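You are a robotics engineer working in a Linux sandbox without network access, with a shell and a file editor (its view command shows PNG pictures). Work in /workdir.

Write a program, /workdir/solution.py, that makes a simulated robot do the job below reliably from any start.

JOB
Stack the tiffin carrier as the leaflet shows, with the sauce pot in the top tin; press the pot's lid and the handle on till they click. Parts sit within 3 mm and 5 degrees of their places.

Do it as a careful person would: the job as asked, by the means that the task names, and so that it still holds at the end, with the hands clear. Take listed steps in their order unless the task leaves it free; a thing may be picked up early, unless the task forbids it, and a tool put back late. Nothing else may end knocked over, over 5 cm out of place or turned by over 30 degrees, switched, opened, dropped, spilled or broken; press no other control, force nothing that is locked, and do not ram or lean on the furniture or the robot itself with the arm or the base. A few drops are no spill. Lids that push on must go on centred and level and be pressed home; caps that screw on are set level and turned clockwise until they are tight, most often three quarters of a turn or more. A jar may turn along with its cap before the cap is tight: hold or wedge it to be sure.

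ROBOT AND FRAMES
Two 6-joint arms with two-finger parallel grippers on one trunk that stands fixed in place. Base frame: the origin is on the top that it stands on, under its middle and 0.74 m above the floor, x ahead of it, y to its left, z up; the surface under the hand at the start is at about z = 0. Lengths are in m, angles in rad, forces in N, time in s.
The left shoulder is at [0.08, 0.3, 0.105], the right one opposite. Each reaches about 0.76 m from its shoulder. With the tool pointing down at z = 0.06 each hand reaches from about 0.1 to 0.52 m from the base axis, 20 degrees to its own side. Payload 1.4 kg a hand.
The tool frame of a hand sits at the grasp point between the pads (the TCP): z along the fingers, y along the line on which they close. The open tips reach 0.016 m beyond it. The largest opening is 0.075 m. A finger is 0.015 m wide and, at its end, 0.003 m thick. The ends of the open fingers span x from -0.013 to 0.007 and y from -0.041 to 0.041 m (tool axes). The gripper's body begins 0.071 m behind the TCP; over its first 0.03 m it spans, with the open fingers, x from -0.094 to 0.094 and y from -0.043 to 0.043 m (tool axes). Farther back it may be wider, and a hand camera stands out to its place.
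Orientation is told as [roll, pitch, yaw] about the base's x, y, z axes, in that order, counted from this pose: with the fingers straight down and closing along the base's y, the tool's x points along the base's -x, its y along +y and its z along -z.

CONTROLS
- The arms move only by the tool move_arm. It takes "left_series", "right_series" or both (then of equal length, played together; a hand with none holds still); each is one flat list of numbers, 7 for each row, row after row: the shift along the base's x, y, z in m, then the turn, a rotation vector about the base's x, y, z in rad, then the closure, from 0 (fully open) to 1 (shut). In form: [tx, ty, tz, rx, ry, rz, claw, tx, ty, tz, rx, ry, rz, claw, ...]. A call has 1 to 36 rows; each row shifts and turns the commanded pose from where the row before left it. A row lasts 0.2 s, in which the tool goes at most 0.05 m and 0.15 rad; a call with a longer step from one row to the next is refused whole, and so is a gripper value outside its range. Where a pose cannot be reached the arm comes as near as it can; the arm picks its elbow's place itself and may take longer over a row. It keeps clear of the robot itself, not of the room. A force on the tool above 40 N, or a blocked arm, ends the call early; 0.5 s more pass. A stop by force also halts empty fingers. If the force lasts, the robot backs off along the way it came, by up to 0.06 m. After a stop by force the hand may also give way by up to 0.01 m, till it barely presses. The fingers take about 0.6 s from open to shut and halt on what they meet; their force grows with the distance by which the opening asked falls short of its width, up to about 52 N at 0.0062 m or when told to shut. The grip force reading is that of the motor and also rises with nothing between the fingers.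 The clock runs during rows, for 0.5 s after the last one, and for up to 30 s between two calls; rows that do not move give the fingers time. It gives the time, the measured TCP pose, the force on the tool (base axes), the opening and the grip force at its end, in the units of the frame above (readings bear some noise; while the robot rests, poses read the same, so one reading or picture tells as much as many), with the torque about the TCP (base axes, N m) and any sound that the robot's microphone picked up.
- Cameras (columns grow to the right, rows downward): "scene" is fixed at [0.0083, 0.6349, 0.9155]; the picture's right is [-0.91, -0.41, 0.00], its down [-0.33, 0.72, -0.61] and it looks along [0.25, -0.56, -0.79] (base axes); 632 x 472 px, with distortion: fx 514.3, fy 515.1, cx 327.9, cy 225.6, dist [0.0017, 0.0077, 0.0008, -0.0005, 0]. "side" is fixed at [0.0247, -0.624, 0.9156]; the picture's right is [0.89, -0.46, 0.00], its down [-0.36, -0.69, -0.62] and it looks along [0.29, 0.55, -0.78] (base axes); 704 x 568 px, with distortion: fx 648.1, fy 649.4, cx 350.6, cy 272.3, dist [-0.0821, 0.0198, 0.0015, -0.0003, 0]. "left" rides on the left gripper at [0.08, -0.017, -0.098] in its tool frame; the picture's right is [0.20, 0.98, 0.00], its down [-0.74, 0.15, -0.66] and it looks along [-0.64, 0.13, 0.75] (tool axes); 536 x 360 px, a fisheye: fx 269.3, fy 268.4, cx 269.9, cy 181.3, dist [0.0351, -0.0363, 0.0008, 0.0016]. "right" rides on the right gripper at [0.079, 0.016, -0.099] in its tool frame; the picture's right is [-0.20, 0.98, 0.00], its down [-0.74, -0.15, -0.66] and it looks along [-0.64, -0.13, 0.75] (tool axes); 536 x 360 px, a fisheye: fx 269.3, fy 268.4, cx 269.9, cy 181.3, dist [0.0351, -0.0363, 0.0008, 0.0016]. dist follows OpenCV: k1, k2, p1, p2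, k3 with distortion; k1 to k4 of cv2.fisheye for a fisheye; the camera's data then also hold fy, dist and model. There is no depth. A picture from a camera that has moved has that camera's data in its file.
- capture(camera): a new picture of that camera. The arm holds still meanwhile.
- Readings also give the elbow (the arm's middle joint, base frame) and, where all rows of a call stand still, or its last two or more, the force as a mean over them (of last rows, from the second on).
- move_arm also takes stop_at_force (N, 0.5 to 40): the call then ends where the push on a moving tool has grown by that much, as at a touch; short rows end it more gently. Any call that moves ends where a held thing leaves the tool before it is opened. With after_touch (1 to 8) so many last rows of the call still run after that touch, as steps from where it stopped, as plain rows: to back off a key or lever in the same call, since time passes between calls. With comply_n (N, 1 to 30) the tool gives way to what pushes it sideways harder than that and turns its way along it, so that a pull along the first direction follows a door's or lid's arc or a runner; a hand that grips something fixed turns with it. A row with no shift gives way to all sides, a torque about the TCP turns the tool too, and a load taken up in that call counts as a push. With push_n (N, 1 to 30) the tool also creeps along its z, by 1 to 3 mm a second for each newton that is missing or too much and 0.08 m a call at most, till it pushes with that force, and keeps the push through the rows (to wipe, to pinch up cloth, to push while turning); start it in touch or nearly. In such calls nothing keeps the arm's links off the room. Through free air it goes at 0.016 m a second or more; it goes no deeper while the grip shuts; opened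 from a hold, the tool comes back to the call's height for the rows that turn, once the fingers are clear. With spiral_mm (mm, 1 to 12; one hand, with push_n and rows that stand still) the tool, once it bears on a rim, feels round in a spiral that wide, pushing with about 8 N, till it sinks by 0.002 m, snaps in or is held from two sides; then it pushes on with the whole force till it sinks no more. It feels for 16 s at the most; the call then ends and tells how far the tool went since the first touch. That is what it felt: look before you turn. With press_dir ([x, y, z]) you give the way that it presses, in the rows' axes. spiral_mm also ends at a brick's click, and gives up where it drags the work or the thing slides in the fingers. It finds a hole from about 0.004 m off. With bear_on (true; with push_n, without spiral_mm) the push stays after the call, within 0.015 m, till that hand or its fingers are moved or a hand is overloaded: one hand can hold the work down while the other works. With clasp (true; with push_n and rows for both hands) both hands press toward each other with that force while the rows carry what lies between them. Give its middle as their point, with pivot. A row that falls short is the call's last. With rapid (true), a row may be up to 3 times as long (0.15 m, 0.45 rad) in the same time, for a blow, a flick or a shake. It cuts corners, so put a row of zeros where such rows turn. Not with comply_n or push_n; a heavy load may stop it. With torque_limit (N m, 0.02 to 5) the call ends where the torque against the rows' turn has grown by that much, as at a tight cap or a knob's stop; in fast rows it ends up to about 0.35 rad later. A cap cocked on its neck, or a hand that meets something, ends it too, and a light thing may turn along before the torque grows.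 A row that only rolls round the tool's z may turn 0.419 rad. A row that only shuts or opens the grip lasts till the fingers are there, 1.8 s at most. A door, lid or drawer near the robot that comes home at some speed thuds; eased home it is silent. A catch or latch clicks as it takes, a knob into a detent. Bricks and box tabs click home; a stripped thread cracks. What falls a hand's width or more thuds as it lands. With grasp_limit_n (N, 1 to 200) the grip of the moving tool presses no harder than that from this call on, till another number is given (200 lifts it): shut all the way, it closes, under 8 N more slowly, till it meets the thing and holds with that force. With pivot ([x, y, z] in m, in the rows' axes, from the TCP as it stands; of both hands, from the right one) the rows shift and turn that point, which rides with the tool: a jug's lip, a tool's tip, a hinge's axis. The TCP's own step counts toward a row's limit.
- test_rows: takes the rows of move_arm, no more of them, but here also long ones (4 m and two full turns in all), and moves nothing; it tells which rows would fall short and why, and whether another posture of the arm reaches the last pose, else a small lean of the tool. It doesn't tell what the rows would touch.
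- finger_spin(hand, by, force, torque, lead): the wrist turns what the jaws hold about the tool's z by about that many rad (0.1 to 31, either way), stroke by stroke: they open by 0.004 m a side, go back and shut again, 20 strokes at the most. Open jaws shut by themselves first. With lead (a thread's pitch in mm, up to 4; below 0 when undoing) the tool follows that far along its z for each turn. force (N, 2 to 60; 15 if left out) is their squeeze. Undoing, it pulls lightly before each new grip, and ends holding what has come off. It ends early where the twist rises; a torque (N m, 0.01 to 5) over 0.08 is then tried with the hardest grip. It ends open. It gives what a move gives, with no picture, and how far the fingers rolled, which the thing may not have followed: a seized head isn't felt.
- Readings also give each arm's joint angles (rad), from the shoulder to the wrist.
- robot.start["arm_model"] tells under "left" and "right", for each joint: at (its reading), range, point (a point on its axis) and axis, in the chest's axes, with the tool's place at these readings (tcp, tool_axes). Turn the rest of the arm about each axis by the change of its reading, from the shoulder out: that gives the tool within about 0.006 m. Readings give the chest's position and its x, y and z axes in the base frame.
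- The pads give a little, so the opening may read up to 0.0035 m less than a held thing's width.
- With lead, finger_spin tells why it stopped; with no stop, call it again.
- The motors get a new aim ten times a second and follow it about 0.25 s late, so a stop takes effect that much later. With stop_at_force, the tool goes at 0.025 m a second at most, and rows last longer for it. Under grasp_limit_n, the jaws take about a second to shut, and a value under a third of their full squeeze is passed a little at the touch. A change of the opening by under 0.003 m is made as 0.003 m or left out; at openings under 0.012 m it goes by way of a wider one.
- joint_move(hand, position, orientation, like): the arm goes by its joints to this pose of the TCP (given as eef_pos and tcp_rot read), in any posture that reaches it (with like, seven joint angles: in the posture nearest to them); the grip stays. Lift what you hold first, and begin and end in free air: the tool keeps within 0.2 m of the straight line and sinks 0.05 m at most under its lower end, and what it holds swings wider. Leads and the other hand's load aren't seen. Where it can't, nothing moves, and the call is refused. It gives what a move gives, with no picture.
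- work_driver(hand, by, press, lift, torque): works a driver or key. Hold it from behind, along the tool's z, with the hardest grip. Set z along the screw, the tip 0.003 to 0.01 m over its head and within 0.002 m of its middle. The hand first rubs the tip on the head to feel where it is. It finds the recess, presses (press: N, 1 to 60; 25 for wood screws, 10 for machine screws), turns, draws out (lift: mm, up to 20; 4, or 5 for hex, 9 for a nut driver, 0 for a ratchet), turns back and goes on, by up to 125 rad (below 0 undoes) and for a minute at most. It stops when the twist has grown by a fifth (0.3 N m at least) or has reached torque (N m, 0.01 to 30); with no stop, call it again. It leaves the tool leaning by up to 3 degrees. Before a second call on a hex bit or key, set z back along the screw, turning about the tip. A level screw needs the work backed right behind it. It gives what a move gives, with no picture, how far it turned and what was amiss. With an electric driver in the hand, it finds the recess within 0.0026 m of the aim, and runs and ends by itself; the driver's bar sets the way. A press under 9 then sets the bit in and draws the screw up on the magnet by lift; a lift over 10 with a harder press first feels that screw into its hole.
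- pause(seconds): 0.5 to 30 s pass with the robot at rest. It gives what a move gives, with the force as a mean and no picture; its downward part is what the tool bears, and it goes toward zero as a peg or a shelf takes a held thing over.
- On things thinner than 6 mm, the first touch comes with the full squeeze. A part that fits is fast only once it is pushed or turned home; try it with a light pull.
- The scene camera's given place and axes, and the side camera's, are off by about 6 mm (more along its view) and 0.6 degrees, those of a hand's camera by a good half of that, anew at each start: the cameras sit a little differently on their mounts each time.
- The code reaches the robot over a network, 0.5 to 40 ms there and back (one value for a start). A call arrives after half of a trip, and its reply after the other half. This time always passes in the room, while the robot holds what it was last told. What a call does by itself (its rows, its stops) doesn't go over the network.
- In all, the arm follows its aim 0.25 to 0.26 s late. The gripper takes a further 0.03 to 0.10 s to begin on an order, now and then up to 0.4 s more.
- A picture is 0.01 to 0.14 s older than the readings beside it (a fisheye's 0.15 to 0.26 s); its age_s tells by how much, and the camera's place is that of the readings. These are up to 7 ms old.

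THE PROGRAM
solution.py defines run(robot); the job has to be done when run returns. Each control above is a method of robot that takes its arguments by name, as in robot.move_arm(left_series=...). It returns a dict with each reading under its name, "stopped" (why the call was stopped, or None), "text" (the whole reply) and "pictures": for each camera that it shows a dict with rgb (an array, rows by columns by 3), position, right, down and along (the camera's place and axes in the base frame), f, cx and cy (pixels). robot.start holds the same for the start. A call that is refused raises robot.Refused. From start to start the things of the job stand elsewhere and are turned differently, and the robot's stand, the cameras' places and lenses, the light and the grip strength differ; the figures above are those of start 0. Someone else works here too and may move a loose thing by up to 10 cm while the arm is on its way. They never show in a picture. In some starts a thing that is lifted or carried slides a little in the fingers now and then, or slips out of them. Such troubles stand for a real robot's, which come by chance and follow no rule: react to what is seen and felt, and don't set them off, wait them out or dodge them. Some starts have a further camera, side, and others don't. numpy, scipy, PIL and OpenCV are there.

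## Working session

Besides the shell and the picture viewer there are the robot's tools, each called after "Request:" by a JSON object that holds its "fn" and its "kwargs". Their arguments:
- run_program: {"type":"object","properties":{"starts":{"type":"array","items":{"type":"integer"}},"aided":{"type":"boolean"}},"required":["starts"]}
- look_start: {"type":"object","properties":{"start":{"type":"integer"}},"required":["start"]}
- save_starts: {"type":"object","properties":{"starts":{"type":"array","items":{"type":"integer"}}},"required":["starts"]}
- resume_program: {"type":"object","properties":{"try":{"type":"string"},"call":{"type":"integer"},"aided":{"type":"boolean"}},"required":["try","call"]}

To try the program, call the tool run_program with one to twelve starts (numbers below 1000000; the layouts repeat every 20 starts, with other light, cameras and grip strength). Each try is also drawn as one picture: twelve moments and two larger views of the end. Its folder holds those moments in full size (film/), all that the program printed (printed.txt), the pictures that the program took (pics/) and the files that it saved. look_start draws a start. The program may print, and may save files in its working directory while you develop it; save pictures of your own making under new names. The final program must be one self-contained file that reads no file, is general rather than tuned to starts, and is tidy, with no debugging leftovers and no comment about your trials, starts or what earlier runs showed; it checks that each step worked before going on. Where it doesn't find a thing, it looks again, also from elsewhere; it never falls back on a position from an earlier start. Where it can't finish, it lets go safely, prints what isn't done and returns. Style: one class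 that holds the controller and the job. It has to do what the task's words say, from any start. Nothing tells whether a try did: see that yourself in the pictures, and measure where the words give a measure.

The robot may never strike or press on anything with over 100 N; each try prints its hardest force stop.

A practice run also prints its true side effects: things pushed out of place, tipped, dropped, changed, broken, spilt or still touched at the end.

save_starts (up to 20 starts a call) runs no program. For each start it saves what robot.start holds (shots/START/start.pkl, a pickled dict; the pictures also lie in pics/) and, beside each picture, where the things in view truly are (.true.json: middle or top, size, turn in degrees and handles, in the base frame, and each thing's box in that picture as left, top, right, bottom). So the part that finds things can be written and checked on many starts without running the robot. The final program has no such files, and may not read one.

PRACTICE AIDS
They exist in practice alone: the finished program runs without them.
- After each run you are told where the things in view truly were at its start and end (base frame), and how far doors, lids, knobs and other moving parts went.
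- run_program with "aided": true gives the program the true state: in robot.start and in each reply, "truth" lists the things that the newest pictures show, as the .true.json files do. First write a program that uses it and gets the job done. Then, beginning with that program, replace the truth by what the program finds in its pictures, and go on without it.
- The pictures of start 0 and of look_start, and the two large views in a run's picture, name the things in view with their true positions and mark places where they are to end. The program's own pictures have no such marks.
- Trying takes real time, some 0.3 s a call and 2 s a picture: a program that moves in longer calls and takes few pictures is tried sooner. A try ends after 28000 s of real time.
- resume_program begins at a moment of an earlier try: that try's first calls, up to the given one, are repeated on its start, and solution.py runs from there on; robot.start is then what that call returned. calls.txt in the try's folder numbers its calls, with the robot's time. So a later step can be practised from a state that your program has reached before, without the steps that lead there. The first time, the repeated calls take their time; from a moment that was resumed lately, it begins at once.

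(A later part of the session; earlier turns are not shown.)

View /workdir/v/p4014.png

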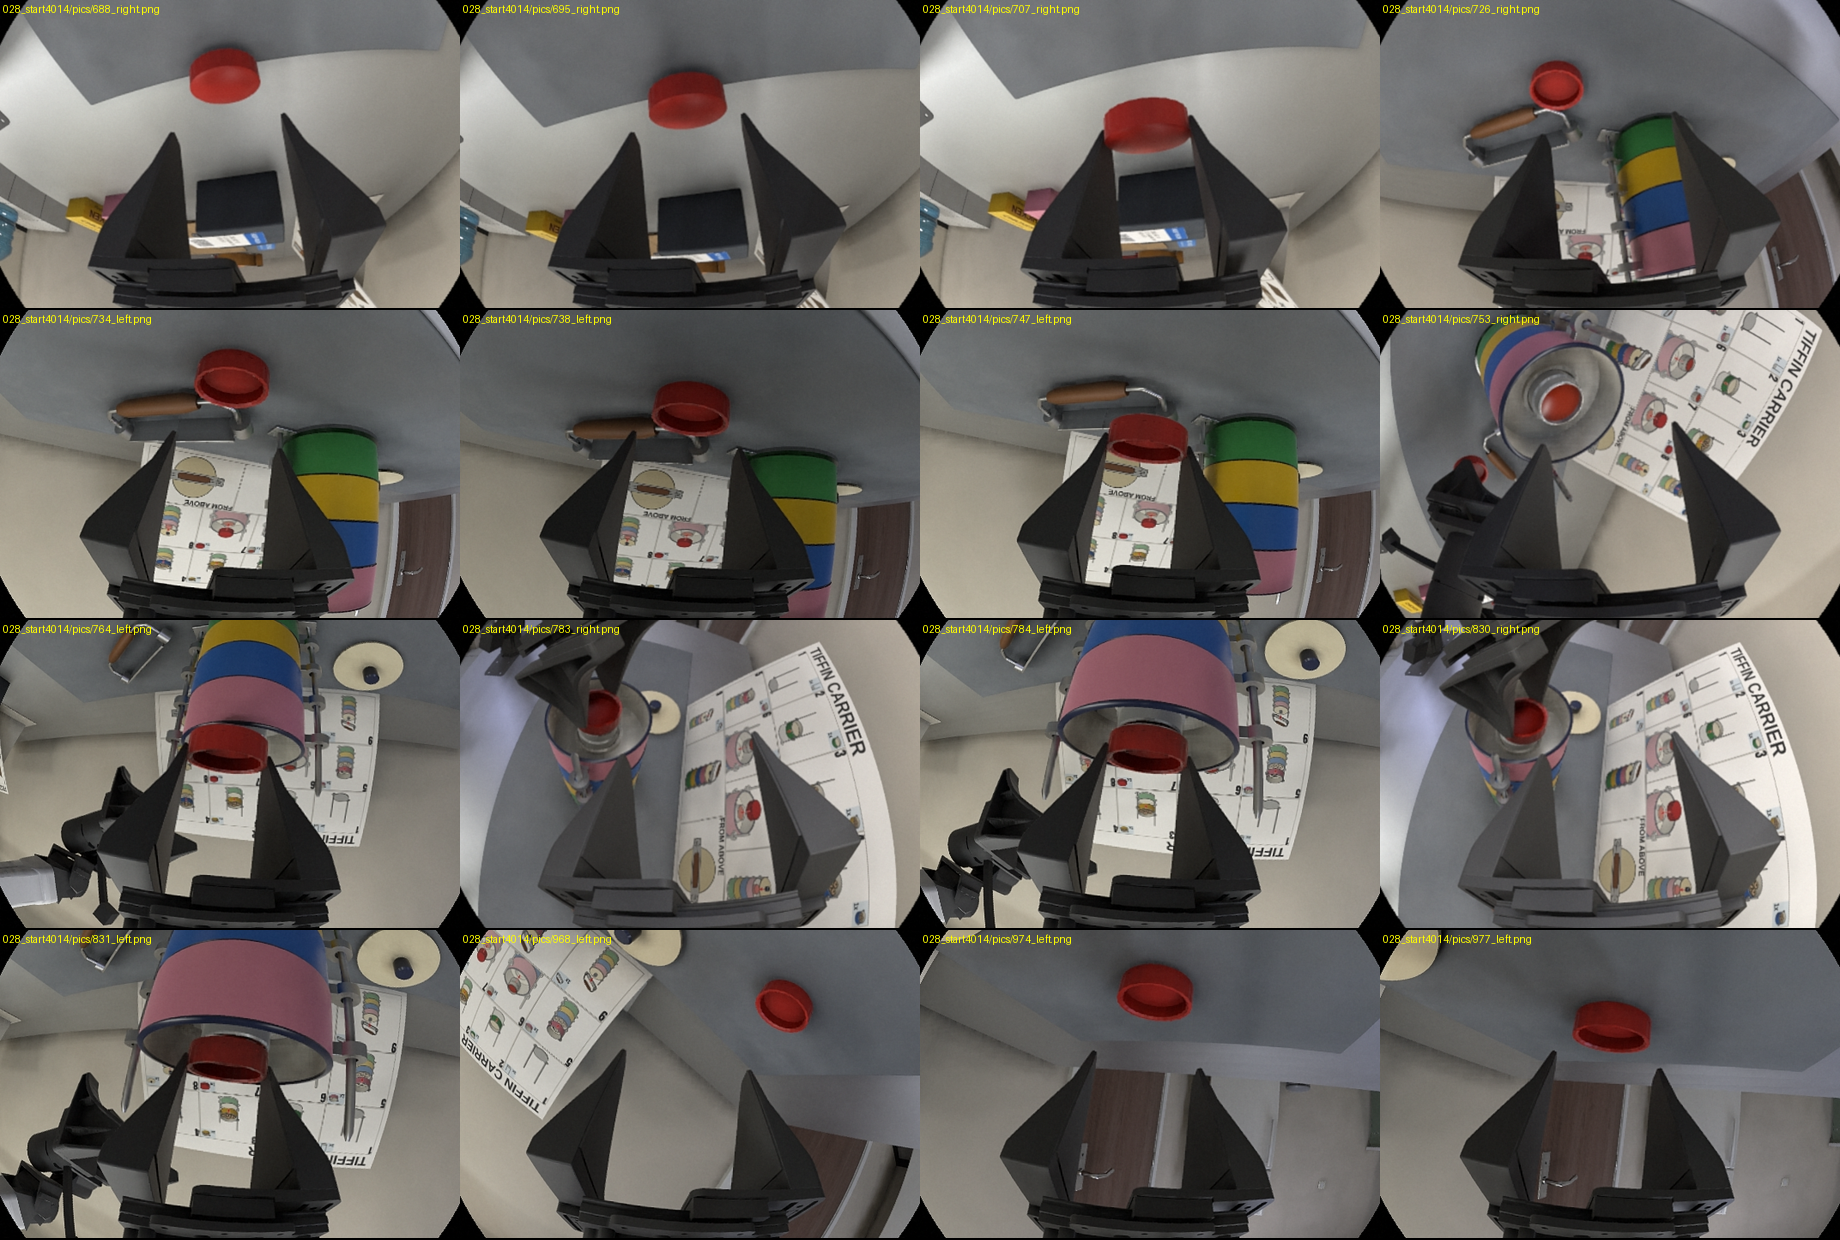

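```bash
cd /workdir && cat src/a_geo.py
```

```text
"""Stacks the tiffin carrier: four tins, sauce pot, pot lid, cover and handle.

Outlines of the parts are fitted to the camera pictures. One Kalman filter holds the poses of
the parts together with the errors of the arms and cameras, so every look also calibrates.
Poses are 4 x 4 matrices; a part's own frame lies in the middle of its underside.
"""
import contextlib
import functools
import itertools

import cv2
import numpy as np
from scipy.spatial import ConvexHull
from scipy.spatial.transform import Rotation

MM = 0.001
DEG = np.pi / 180
UP = np.array([0.0, 0.0, 1.0])


# ---------------------------------------------------------------- poses (all take batches)

def pose(step):
    """The pose for a shift and a rotation vector."""
    step = np.asarray(step, float)
    out = shift(step[..., :3])
    turns = Rotation.from_rotvec(step[..., 3:].reshape(-1, 3)).as_matrix()
    out[..., :3, :3] = turns.reshape(step.shape[:-1] + (3, 3))
    return out


def step_of(T):
    """The shift and the rotation vector of a pose."""
    turn = Rotation.from_matrix(T[..., :3, :3].reshape(-1, 3, 3)).as_rotvec()
    return np.concatenate([T[..., :3, 3], turn.reshape(T.shape[:-2] + (3,))], -1)


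def shift(by):
    by = np.asarray(by, float)
    out = np.zeros(by.shape[:-1] + (4, 4)) + np.eye(4)
    out[..., :3, 3] = by
    return out


def spin(axis, angle):
    i, j = {'x': (1, 2), 'y': (2, 0), 'z': (0, 1)}[axis]
    out = np.zeros(np.shape(angle) + (4, 4)) + np.eye(4)
    out[..., i, i] = out[..., j, j] = np.cos(angle)
    out[..., j, i] = np.sin(angle)
    out[..., i, j] = -out[..., j, i]
    return out


def inv(T):
    return np.linalg.inv(T)


def turned(T, vectors):
    return vectors @ np.swapaxes(T[..., :3, :3], -1, -2)


def placed(T, points):
    return turned(T, points) + T[..., None, :3, 3]


def unit(v):
    return v / (np.linalg.norm(v, axis=-1, keepdims=True) + 1e-12)


def gap_between(A, B):
    """The shift and the turn, in base axes, that take pose A to pose B."""
    return np.concatenate([B[..., :3, 3] - A[..., :3, 3], step_of(B @ inv(A))[..., 3:]], -1)


def moved(T, step):
    """Pose T shifted and turned about its own origin, in base axes."""
    step = np.asarray(step, float)
    out = pose(step) @ T
    out[..., :3, 3] = T[..., :3, 3] + step[..., :3]
    return out


def tilt_of(T):
    return np.arccos(np.clip(T[..., 2, 2], -1, 1))


def yaw_of(T):
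    return np.arctan2(T[..., 1, 0], T[..., 0, 0])


def spread(across, upward, tilt, yaw):
    """A covariance from standard deviations in mm and degrees."""
    return np.diag(np.square([across * MM, across * MM, upward * MM,
                              tilt * DEG, tilt * DEG, yaw * DEG]))


# ---------------------------------------------------------------- arms and cameras

SIDE = {'left': 1, 'right': -1}
OTHER = {'left': 'right', 'right': 'left'}
UPPER_ARM, FOREARM, FOREARM_BEND, WRIST = 0.264, 0.2522, 0.2402, 0.074
TCP_FROM_WRIST = np.array([0.044, 0.0, 0.1663])
JOINT_LOW = np.array([-2.58, -1.536, 0.44, -1.536, -1.536, -2.059])
JOINT_HIGH = np.array([2.58, 2.059, 3.054, 1.536, 1.536, 2.059])
STIFFNESS = np.array([62, 70, 62, 8.5, 8.5, 8.5])
FINGERS_DOWN = spin('y', np.pi)
OPEN = 0.075


def arm_root(hand):
    return np.array([0.06, 0.3 * SIDE[hand], 0.105])


def arm_links(hand, q):
    """Poses of upper arm, forearm, wrist and tool for joint angles q."""
    upper = shift(arm_root(hand)) @ spin('z', q[..., 0]) @ shift([0.02, 0, 0]) @ spin('y', q[..., 1])
    fore = upper @ shift(UP * UPPER_ARM) @ spin('y', q[..., 2] - FOREARM_BEND)
    wrist = fore @ shift(UP * FOREARM) @ spin('y', q[..., 3] + FOREARM_BEND) @ shift(UP * WRIST)
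    return upper, fore, wrist, wrist @ spin('x', q[..., 4]) @ spin('z', q[..., 5]) @ shift(TCP_FROM_WRIST)


def tool_at(hand, q):
    return arm_links(hand, q)[3]


def joints_for(hand, T):
    """Joint angles for a tool pose; out of reach they lie beyond the elbow's range."""
    w = T[..., :3, 3] - T[..., :3, :3] @ TCP_FROM_WRIST - arm_root(hand)
    swing = np.arctan2(w[..., 1], w[..., 0])
    M = spin('z', -swing) @ T
    pitch = (np.arctan2(M[..., 0, 2], M[..., 2, 2]) + 0.5) % (2 * np.pi) - 0.5
    r = np.hypot(w[..., 0], w[..., 1]) - 0.02 - WRIST * np.sin(pitch)
    z = w[..., 2] - WRIST * np.cos(pitch)
    c = (r * r + z * z - UPPER_ARM ** 2 - FOREARM ** 2) / (2 * UPPER_ARM * FOREARM)
    bend = np.arccos(np.clip(c, -1, 1))
    shoulder = np.arctan2(r, z) - np.arctan2(FOREARM * np.sin(bend), UPPER_ARM + FOREARM * np.cos(bend))
    elbow = bend + FOREARM_BEND
    return np.stack([swing, shoulder, elbow, pitch - shoulder - elbow,
                     -np.arcsin(np.clip(M[..., 1, 2], -1, 1)),
                     np.arctan2(M[..., 1, 0], M[..., 1, 1])], -1)


def joint_room(q):
    """How far the nearest joint is from its stop. The wrist also keeps off the singular ends
    of its yaw, and off the axis that the whole arm swings about."""
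    room = np.minimum(q - JOINT_LOW, JOINT_HIGH - q) - [0, 0, 0, 0, 0.2, 0]
    reach = 0.02 + np.sin(np.cumsum(q[..., 1:4], -1) - [0, FOREARM_BEND, 0]) @ [UPPER_ARM, FOREARM, WRIST]
    return np.minimum(room.min(-1), (reach - 0.04) / 0.15)


def lead_for(hand, q, wrench):
    """By how much the soft joints' aims must lead for the tool to bear this force and torque."""
    q = q[..., None, :]
    return -(gap_between(tool_at(hand, q), tool_at(hand, q + 1e-5 * np.eye(6))) / 1e-5) @ wrench / STIFFNESS


def travel_of(change):
    """Roughly how far a change of the joint angles moves the arm."""
    return np.linalg.norm(change * [0.45, 0.45, 0.35, 0.25, 0.18, 0.12], axis=-1)


def pixels(lens, points):
    """Where points, given in a camera's axes, fall in its picture."""
    x, y, z = np.moveaxis(points, -1, 0)
    k = lens['dist']
    if lens['model'] == 'fisheye':
        r = np.hypot(x, y) + 1e-12
        angle = np.minimum(np.arctan2(r, z), 1.3)
        a2 = angle * angle
        scale = angle * (1 + a2 * (k[0] + a2 * (k[1] + a2 * (k[2] + a2 * k[3])))) / r
        u, v = x * scale, y * scale
    else:
        z = np.maximum(z, np.hypot(x, y) / 1.3 + 1e-9)
        x, y = x / z, y / z
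        r2 = x * x + y * y
        scale = 1 + r2 * (k[0] + r2 * (k[1] + r2 * k[4]))
        u = x * scale + 2 * k[2] * x * y + k[3] * (r2 + 2 * x * x)
        v = y * scale + k[2] * (r2 + 2 * y * y) + 2 * k[3] * x * y
    return np.stack([lens['f'] * u + lens['cx'], lens['fy'] * v + lens['cy']], -1)


def in_picture(lens, uv, border=4):
    rows, columns = lens['rgb'].shape[:2]
    inside = ((uv >= border) & (uv < np.array([columns, rows]) - 1 - border)).all(-1)
    if lens['model'] == 'fisheye':
        inside &= np.hypot(uv[..., 0] - lens['cx'], uv[..., 1] - lens['cy']) < lens['f'] - border
    return inside


def camera_pose(lens):
    T = shift(lens['position'])
    T[:3, :3] = Rotation.from_matrix(np.array([lens['right'], lens['down'], lens['along']]).T).as_matrix()
    return T


# ---------------------------------------------------------------- shapes (sizes in mm)

def circle(count):
    a = np.linspace(0, 2 * np.pi, count, endpoint=False)
    return np.stack([np.cos(a), np.sin(a), 0 * a], 1)


def solid(corners):
    """A convex body as the planes that bound it."""
    planes = ConvexHull(np.array(corners, float) * MM).equations
    return planes[np.unique(planes.round(5), axis=0, return_index=True)[1]]


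def box(xs, ys, zs):
    return solid(list(itertools.product(xs, ys, zs)))


def drum(radius, low, high, x=0):
    return solid([p * radius + [x, 0, z] for p in circle(16 if radius > 12 else 8) for z in (low, high)])


def depth_outside(planes, points):
    return (points @ planes[:, :3].T + planes[:, 3]).max(-1)


def hides(planes, eye, points, grow):
    """Whether a convex body, grown by so much, lies between the eye and each point."""
    start = planes[:, :3] @ eye + planes[:, 3] - grow
    slope = (points - eye) @ planes[:, :3].T + 1e-12
    crossing = -start / slope
    enter = np.where(slope < 0, crossing, 0).max(-1).clip(0)
    return enter < np.where(slope > 0, crossing, 1).min(-1).clip(None, 1)


def edge(points, tangents, outward, cue, tube=0.0, faces=None, show='always'):
    """Samples of an edge. With tube, the two flanks of a round bar along it are meant; with
    faces, it shows only as a 'contour' or a 'crease' between those two normals, or with the second 'face'."""
    return dict(points=points * MM, tangents=tangents, outward=outward, cue=cue,
                tube=np.reshape(tube, (-1, 1)) * MM, faces=faces, show=show,
                pitch=np.linalg.norm(points[1] - points[0]) * MM)


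def hoop(radius, z, cue='any', x=0, show='always', face=1, tube=0.0):
    """A level, round edge."""
    out = circle(int(np.clip(1.6 * radius + 8, 12, 80)))
    return edge(out * radius + [x, 0, z], np.cross(UP, out), out, cue, tube, (out, UP * face), show)


def bar(start, end, radius, cue='any', end_radius=None):
    """A straight edge, or the flanks of a round bar."""
    start, end = np.array(start, float), np.array(end, float)
    count = int(np.clip(np.linalg.norm(end - start) / 3.5, 3, 44))
    t = (np.arange(count)[:, None] + 0.5) / count
    along = np.tile(unit(end - start), (count, 1))
    tube = radius + t * ((end_radius or radius) - radius)
    return edge(start + t * (end - start), along, np.cross(along, unit(np.ones(3))), cue, tube)


def can(radius, low, high, cue, x=0, crease='any'):
    """The outline of an upright cylinder."""
    return [hoop(radius, low, cue, x, 'contour', -1), hoop(radius, high, cue, x, 'contour'),
            bar([x, 0, low], [x, 0, high], radius, cue)] + (
                [hoop(radius, high, crease, x, 'crease')] if crease else [])


def outline(edges, eye):
    """Points, tangents, outward directions, cues and spacings of edges, as seen from the eye."""
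    found = []
    for e in edges:
        points, sight = e['points'], unit(eye - e['points'])
        flanks = [(points, e['outward'], e['cue'])]
        keep = np.ones(len(points), bool)
        if e['tube'].any():
            across = np.cross(e['tangents'], eye - points)
            near = (e['tube'] / (np.linalg.norm(across, axis=1, keepdims=True) + 1e-9)).clip(0, 1)
            side, front = unit(across), unit(np.cross(across, e['tangents']))
            flanks = [(points + e['tube'] * (way * np.sqrt(1 - near ** 2) + front * near), way, e['cue'])
                      for way in (side, -side)]
            keep = (np.abs((e['tangents'] * sight).sum(1)) < 0.97) & (near[:, 0] < 0.8)
        elif e['show'] != 'always':
            first, second = [(normal * sight).sum(1) for normal in e['faces']]
            keep = {'contour': first * second < 0, 'crease': (first > 0) & (second > 0.15),
                    'face': second > 0.15}[e['show']]
            flanks = [(points, e['faces'][0] + e['faces'][1], e['cue'])]
        for at, outward, cue in flanks:
            count = keep.sum()
            found.append((at[keep], e['tangents'][keep], outward[keep],
                          np.full(count, cue, object), np.full(count, e['pitch'])))
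    return [np.concatenate(column) for column in zip(*found)]


def reach_of(seen, cov):
    """By how many pixels edge samples may be off, when their part's pose is as unsure as cov."""
    return np.sqrt(((seen['slope'] @ cov) * seen['slope']).sum(1).mean())


def studs(*rings):
    """Points round circles (radius, z, x), which stand for a carried part's skin."""
    return np.vstack([circle(max(6, int(r / 1.7))) * r + [x, 0, z] for r, z, x in rings]) * MM


def top_patch(radius, z):
    """Points on a part's top at which its colour is checked."""
    return (circle(6) * radius + [0, 0, z]) * MM


def wall_patch(radius, *heights):
    """Points on the near side of a part's wall at which its colour is checked."""
    return np.vstack([circle(24)[[-3, -2, -1, 0, 1, 2, 3]] * radius + [0, 0, z] for z in heights]) * MM


ROD_X, BOARD = 68, 8 * MM
ENDS = (-ROD_X, ROD_X)
TINS = ('green', 'yellow', 'blue', 'pink')
# Hue in degrees, its tolerance, and the least and most chroma of each paint.
PAINTS = {'green': (159, 22, 0.22, 2), 'yellow': (81, 11, 0.5, 2), 'blue': (243, 20, 0.3, 2),
          'pink': (16, 15, 0.16, 0.5), 'red': (39, 11, 0.45, 2), 'wood': (59, 10, 0.22, 0.7),
          'cream': (76, 16, 0.1, 0.3), 'white': (0, 180, 0, 0.22)}


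def guides(height):
    """The mouths of the two holes that take the rods."""
    return np.array([[x, 0, height] for x in ENDS]) * MM


def tin_shape(colour):
    eyelets = [e for x in ENDS for e in can(9.5, 28, 36, 'any', x) + [hoop(3.8, 36, 'any', x, 'face')]]
    body = [hoop(53.6, 43.3, 'dark on ' + colour, tube=1.8), bar([0, 0, 6], [0, 0, 41], 55, colour),
            hoop(54.8, 3.8, colour, 0, 'contour', -1)]
    return dict(edges=body + eyelets, body=body, marks=eyelets, turn=np.pi, guides=guides(28),
                solids=[drum(55, 2, 44)] + [drum(9.5, 28, 36, x) for x in ENDS],
                skin=studs((53, 0, 0), (55, 22, 0), (55, 45, 0), *[(9.5, 30, x) for x in ENDS]),
                patches={colour: wall_patch(55, 12, 22)})


def handle_shape():
    edges = [bar([-30, 0, 48], [30, 0, 48], 8.9, 'wood')]
    edges += [bar([-55, y, 3], [55, y, 3], 0) for y in (-13, 13)]
    for s in (-1, 1):
        wire = [[44 * s, 0, 48], [55 * s, 0, 48], [63 * s, 0, 43], [68 * s, 0, 33], [68 * s, 0, 17]]
        edges += [bar(a, b, 2.7) for a, b in zip(wire, wire[1:])] + can(9.5, 0, 16, 'any', ROD_X * s)
        edges += [bar([30 * s, 0, 48], [43 * s, 0, 48], 8.9, 'wood', 5.8)]
    wood = solid([[x, 9 * c, 48 + 9 * s] for x in (-40, 40) for c, s, _ in circle(8)])
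    return dict(edges=edges, turn=np.pi, guides=guides(0),
                solids=[wood, box((-57, 57), (-13, 13), (0, 3))] + [drum(9.5, 0, 16, x) for x in ENDS],
                bulk=[box((-77, 77), (-11, 11), (0, 55))],
                skin=studs(*[(11, z, x) for x in range(-68, 69, 17) for z in (0, 50)]),
                patches={'wood': np.array([[x, 0, 48] for x in (-25, -12, 0, 12, 25)]) * MM})


def frame_shape():
    disc = [hoop(56, 3.4)]
    rods = [bar([x, 0, 8], [x, 0, 203], 2.9) for x in ENDS]
    tips = [bar([x, 0, 203], [x, 0, 209], 2.9, 'any', 1.2) for x in ENDS]
    tabs = [bar([58 * s, y, 3.4], [77 * s, y, 3.4], 0) for s in (-1, 1) for y in (-10, 10)]
    return dict(edges=disc + rods + tips + tabs, body=disc, marks=rods + tips, turn=np.pi,
                solids=[drum(3, 0, 209, x) for x in ENDS] + [drum(56, 0, 3)])


def leaflet_shape():
    corners = [[0, -210, 0], [0, 210, 0], [150, 210, 260], [150, -210, 260]]
    edges = [bar(corners[i], corners[i - 1], 0) for i in range(4)]
    return dict(edges=edges, turn=2 * np.pi, solids=[solid(corners + [[193, y, 0] for y in (-210, 210)])])


SHAPES = {colour: tin_shape(colour) for colour in TINS}
SHAPES.update(
    handle=handle_shape(), frame=frame_shape(), leaflet=leaflet_shape(),
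    pot=dict(edges=[hoop(18, 26.8, 'red', 0, 'contour', -1), hoop(17.5, 22, 'red'), hoop(20.1, 25.6),
                    hoop(20, 15.3, show='face'), hoop(22.1, 14.4, show='face'),
                    hoop(20.8, 0.7, show='contour', face=-1), hoop(20.4, 0.1, show='crease', face=-1),
                    bar([0, 0, 4], [0, 0, 14], 21.8, 'any', 22.2), bar([0, 0, 17], [0, 0, 25], 20.5)],
             solids=[drum(22.2, 1, 15), drum(20.3, 15, 26.8)], hollow=(18, 26.8, 22),
             skin=studs((22, 0, 0), (22, 27, 0)), patches={'red': top_patch(6, 22), 'white': wall_patch(22.2, 7, 13)}),
    lid=dict(edges=can(24.4, 0, 14.2, 'red', crease=None), solids=[drum(24.4, 0, 15)],
             skin=studs((24.5, 0, 0), (24.5, 16, 0)), patches={'red': top_patch(17, 15)}),
    cover=dict(edges=[hoop(55, 6.6, 'cream', 0, 'contour'), hoop(55, 5, 'cream', 0, 'contour', -1),
                      bar([0, 0, 11], [0, 0, 25], 11.5, 'dark'), hoop(11.5, 26, 'dark', 0, 'contour')],
               solids=[drum(55, 3, 7), drum(11.5, 7, 28)],
               skin=studs((55, 0, 0), (11, 28, 0)), patches={'cream': top_patch(36, 7), 'dark': top_patch(6, 28)}))
SHAPES['pink']['hollow'] = (51, 44, 5)
# The share of its outline that has to lie on edges for a part to count as found.
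PROOF = dict(dict.fromkeys(TINS, 0.68), cover=0.88, lid=0.83, pot=0.7, handle=0.62, frame=0.72, leaflet=0.9)
# From how far away a part can be told.
FARTHEST = dict(dict.fromkeys(SHAPES, 0.46), frame=0.55, leaflet=2)
# The pitch of the grid on which the top is searched.
GRID = 4 * MM


@functools.lru_cache
def hand_solids(gap):
    """Fingers, rail and motor of a gripper with this opening, in its tool frame."""
    blade = [(7, 0, 16), (-9, 0, 16), (7, 3, 16), (-9, 3, 16), (12, 0, -68), (12, 32, -68), (12, 32, -54),
             (-55, 0, -45), (-55, 0, -68), (-55, 32, -68)]
    heel = [(-50, 0, -42), (-50, 0, -76), (-50, 32, -76), (-94, 0, -57), (-94, 0, -76), (-94, 32, -76)]
    fingers = [solid([(x, s * (y + gap / MM / 2), z) for x, y, z in piece])
               for s in (-1, 1) for piece in (blade, heel)]
    return fingers + [box((-94, 12), (-49, 49), (-98, -65)), drum(31, -215, -95, -44)]


def hand_balls(hand, gap):
    """Balls (x, y, z, radius) that cover a gripper and its camera, in its tool frame."""
    finger = [(2, 1, 12, 4), (-6, 1, 12, 4), (2, 2, 2, 6), (-9, 2, 2, 6), (3, 3, -10, 7), (-14, 3, -10, 7),
              (3, 6, -24, 9), (-22, 6, -24, 9), (0, 10, -40, 12), (-20, 10, -40, 12), (-40, 8, -40, 11),
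              (0, 18, -60, 16), (-28, 18, -60, 16), (-56, 16, -62, 16), (-82, 14, -68, 15)]
    balls = [(x, s * (y + gap / MM / 2), z, r) for s in (-1, 1) for x, y, z, r in finger]
    balls += [(x, y, -82, 20) for x in (-78, -53, -28, -4) for y in (-32, 0, 32)]
    balls += [(-44, 0, z, 33) for z in (-115, -145, -175, -200)] + [(-82, 0, -108, 20)]
    balls += [(x, -0.18 * x * SIDE[hand], -127, 14) for x in (0, 20, 40, 60)]
    return np.array(balls + [(88, -18 * SIDE[hand], -118, 25)]) * MM


# Balls that cover upper arm, forearm and wrist, each in its link's frame.
LINK_BALLS = [np.array([(0, 0, z, 50) for z in (0, 66, 132, 198, 264)]) * MM,
              np.array([(-45, 0, 30, 48), (-40, 0, 90, 40), (-25, 0, 145, 38), (-12, 0, 200, 38),
                        (0, 0, 252, 45)]) * MM,
              np.array([(-72, 0, 0, 46), (-35, 0, -45, 40)]) * MM]

FINGER_BALLS, HAND_BALLS = 30, len(hand_balls('left', 0))
BLADE_BALLS = [i for i in range(FINGER_BALLS) if i % 15 < 8]
# The trunk between the arms, its pole and the wall; and where the leaflet may stand.
FIXTURES = [box((-100, 80), (-300, 300), (0, 80)), drum(70, 0, 130), drum(35, 0, 900),
            box((740, 900), (-900, 900), (0, 900))]
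TALL_THINGS = box((300, 800), (-360, 460), (0, 280))


# ---------------------------------------------------------------- grasps and places

def grasp_family(spots, pad, leans, heel_down=25):
    """Tool poses that put the pads' point at depth pad on each spot and close along its y.
    The fingers' wide heels may lean downward only by so many degrees."""
    return np.array([spot @ spin('z', flip) @ spin('y', lean * DEG) @ FINGERS_DOWN @ shift([MM, 0, -pad * MM])
                     for spot in spots for flip in (0, np.pi)
                     for lean in [-lean for lean in leans] + [lean for lean in leans if lean <= heel_down]])


def upright_grasps(height, pad):
    return grasp_family([shift(UP * height * MM)], pad, range(10, 51, 5))


def like_turns(name):
    """The turns about its own z that leave a part as it is."""
    return spin('z', np.arange(0, 2 * np.pi - 1e-6, SHAPES[name].get('turn', 10 * DEG)))


def toppled(name, T):
    return name == 'pot' and tilt_of(T) > 50 * DEG


TOPPLED_GRASPS = grasp_family([shift(UP * 11 * MM)], 11, range(50, 181, 5), 180)
RIM_SPOTS = [spin('z', a * DEG) @ shift([53.6 * MM, 0, 39.5 * MM]) @ spin('z', np.pi / 2) for a in range(30, 151, 5)]
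WOOD_SPOTS = [shift(UP * 48 * MM) @ spin('x', roll * DEG) for roll in range(-110, 111, 10)]
# For each part, in the leaflet's order: what it sits on and how high, how far above that it is
# brought in and lined up, its width between the fingers, the squeeze (N) and its grasps.
STEPS = {colour: dict(on='frame', height=4 + 41 * i, hover=184 - 41 * i, entry=184 - 41 * i, width=4, squeeze=200,
                      grasps=grasp_family(RIM_SPOTS, 11, range(24, 46, 3), 0)) for i, colour in enumerate(TINS)}
STEPS.update(
    pot=dict(on='pink', height=6.7, hover=50, entry=16, width=42, squeeze=20, grasps=upright_grasps(21, 11)),
    lid=dict(on='pot', height=16.4, hover=33, entry=15, width=48, squeeze=200, grasps=upright_grasps(11, 12), click=2),
    cover=dict(on='pink', height=41.2, hover=14, entry=10, width=23, squeeze=40, grasps=upright_grasps(20, 11)),
    handle=dict(on='frame', height=197.4, hover=20, entry=17, width=18, squeeze=200, click=2,
                grasps=grasp_family(WOOD_SPOTS, 12, range(5, 56, 10), 45)))
# By how many mm the fingers open beyond a part's width, the limit of a press (N), and the rest posture.
TAKING_ROOM, LEAVING_ROOM = 14, 9
HARDEST_PRESS = 33
PARK = np.array([0.0, -0.75, 2.0, 1.25, 0.0, 0.0])


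class Trouble(Exception):
    """A step did not work out."""
```

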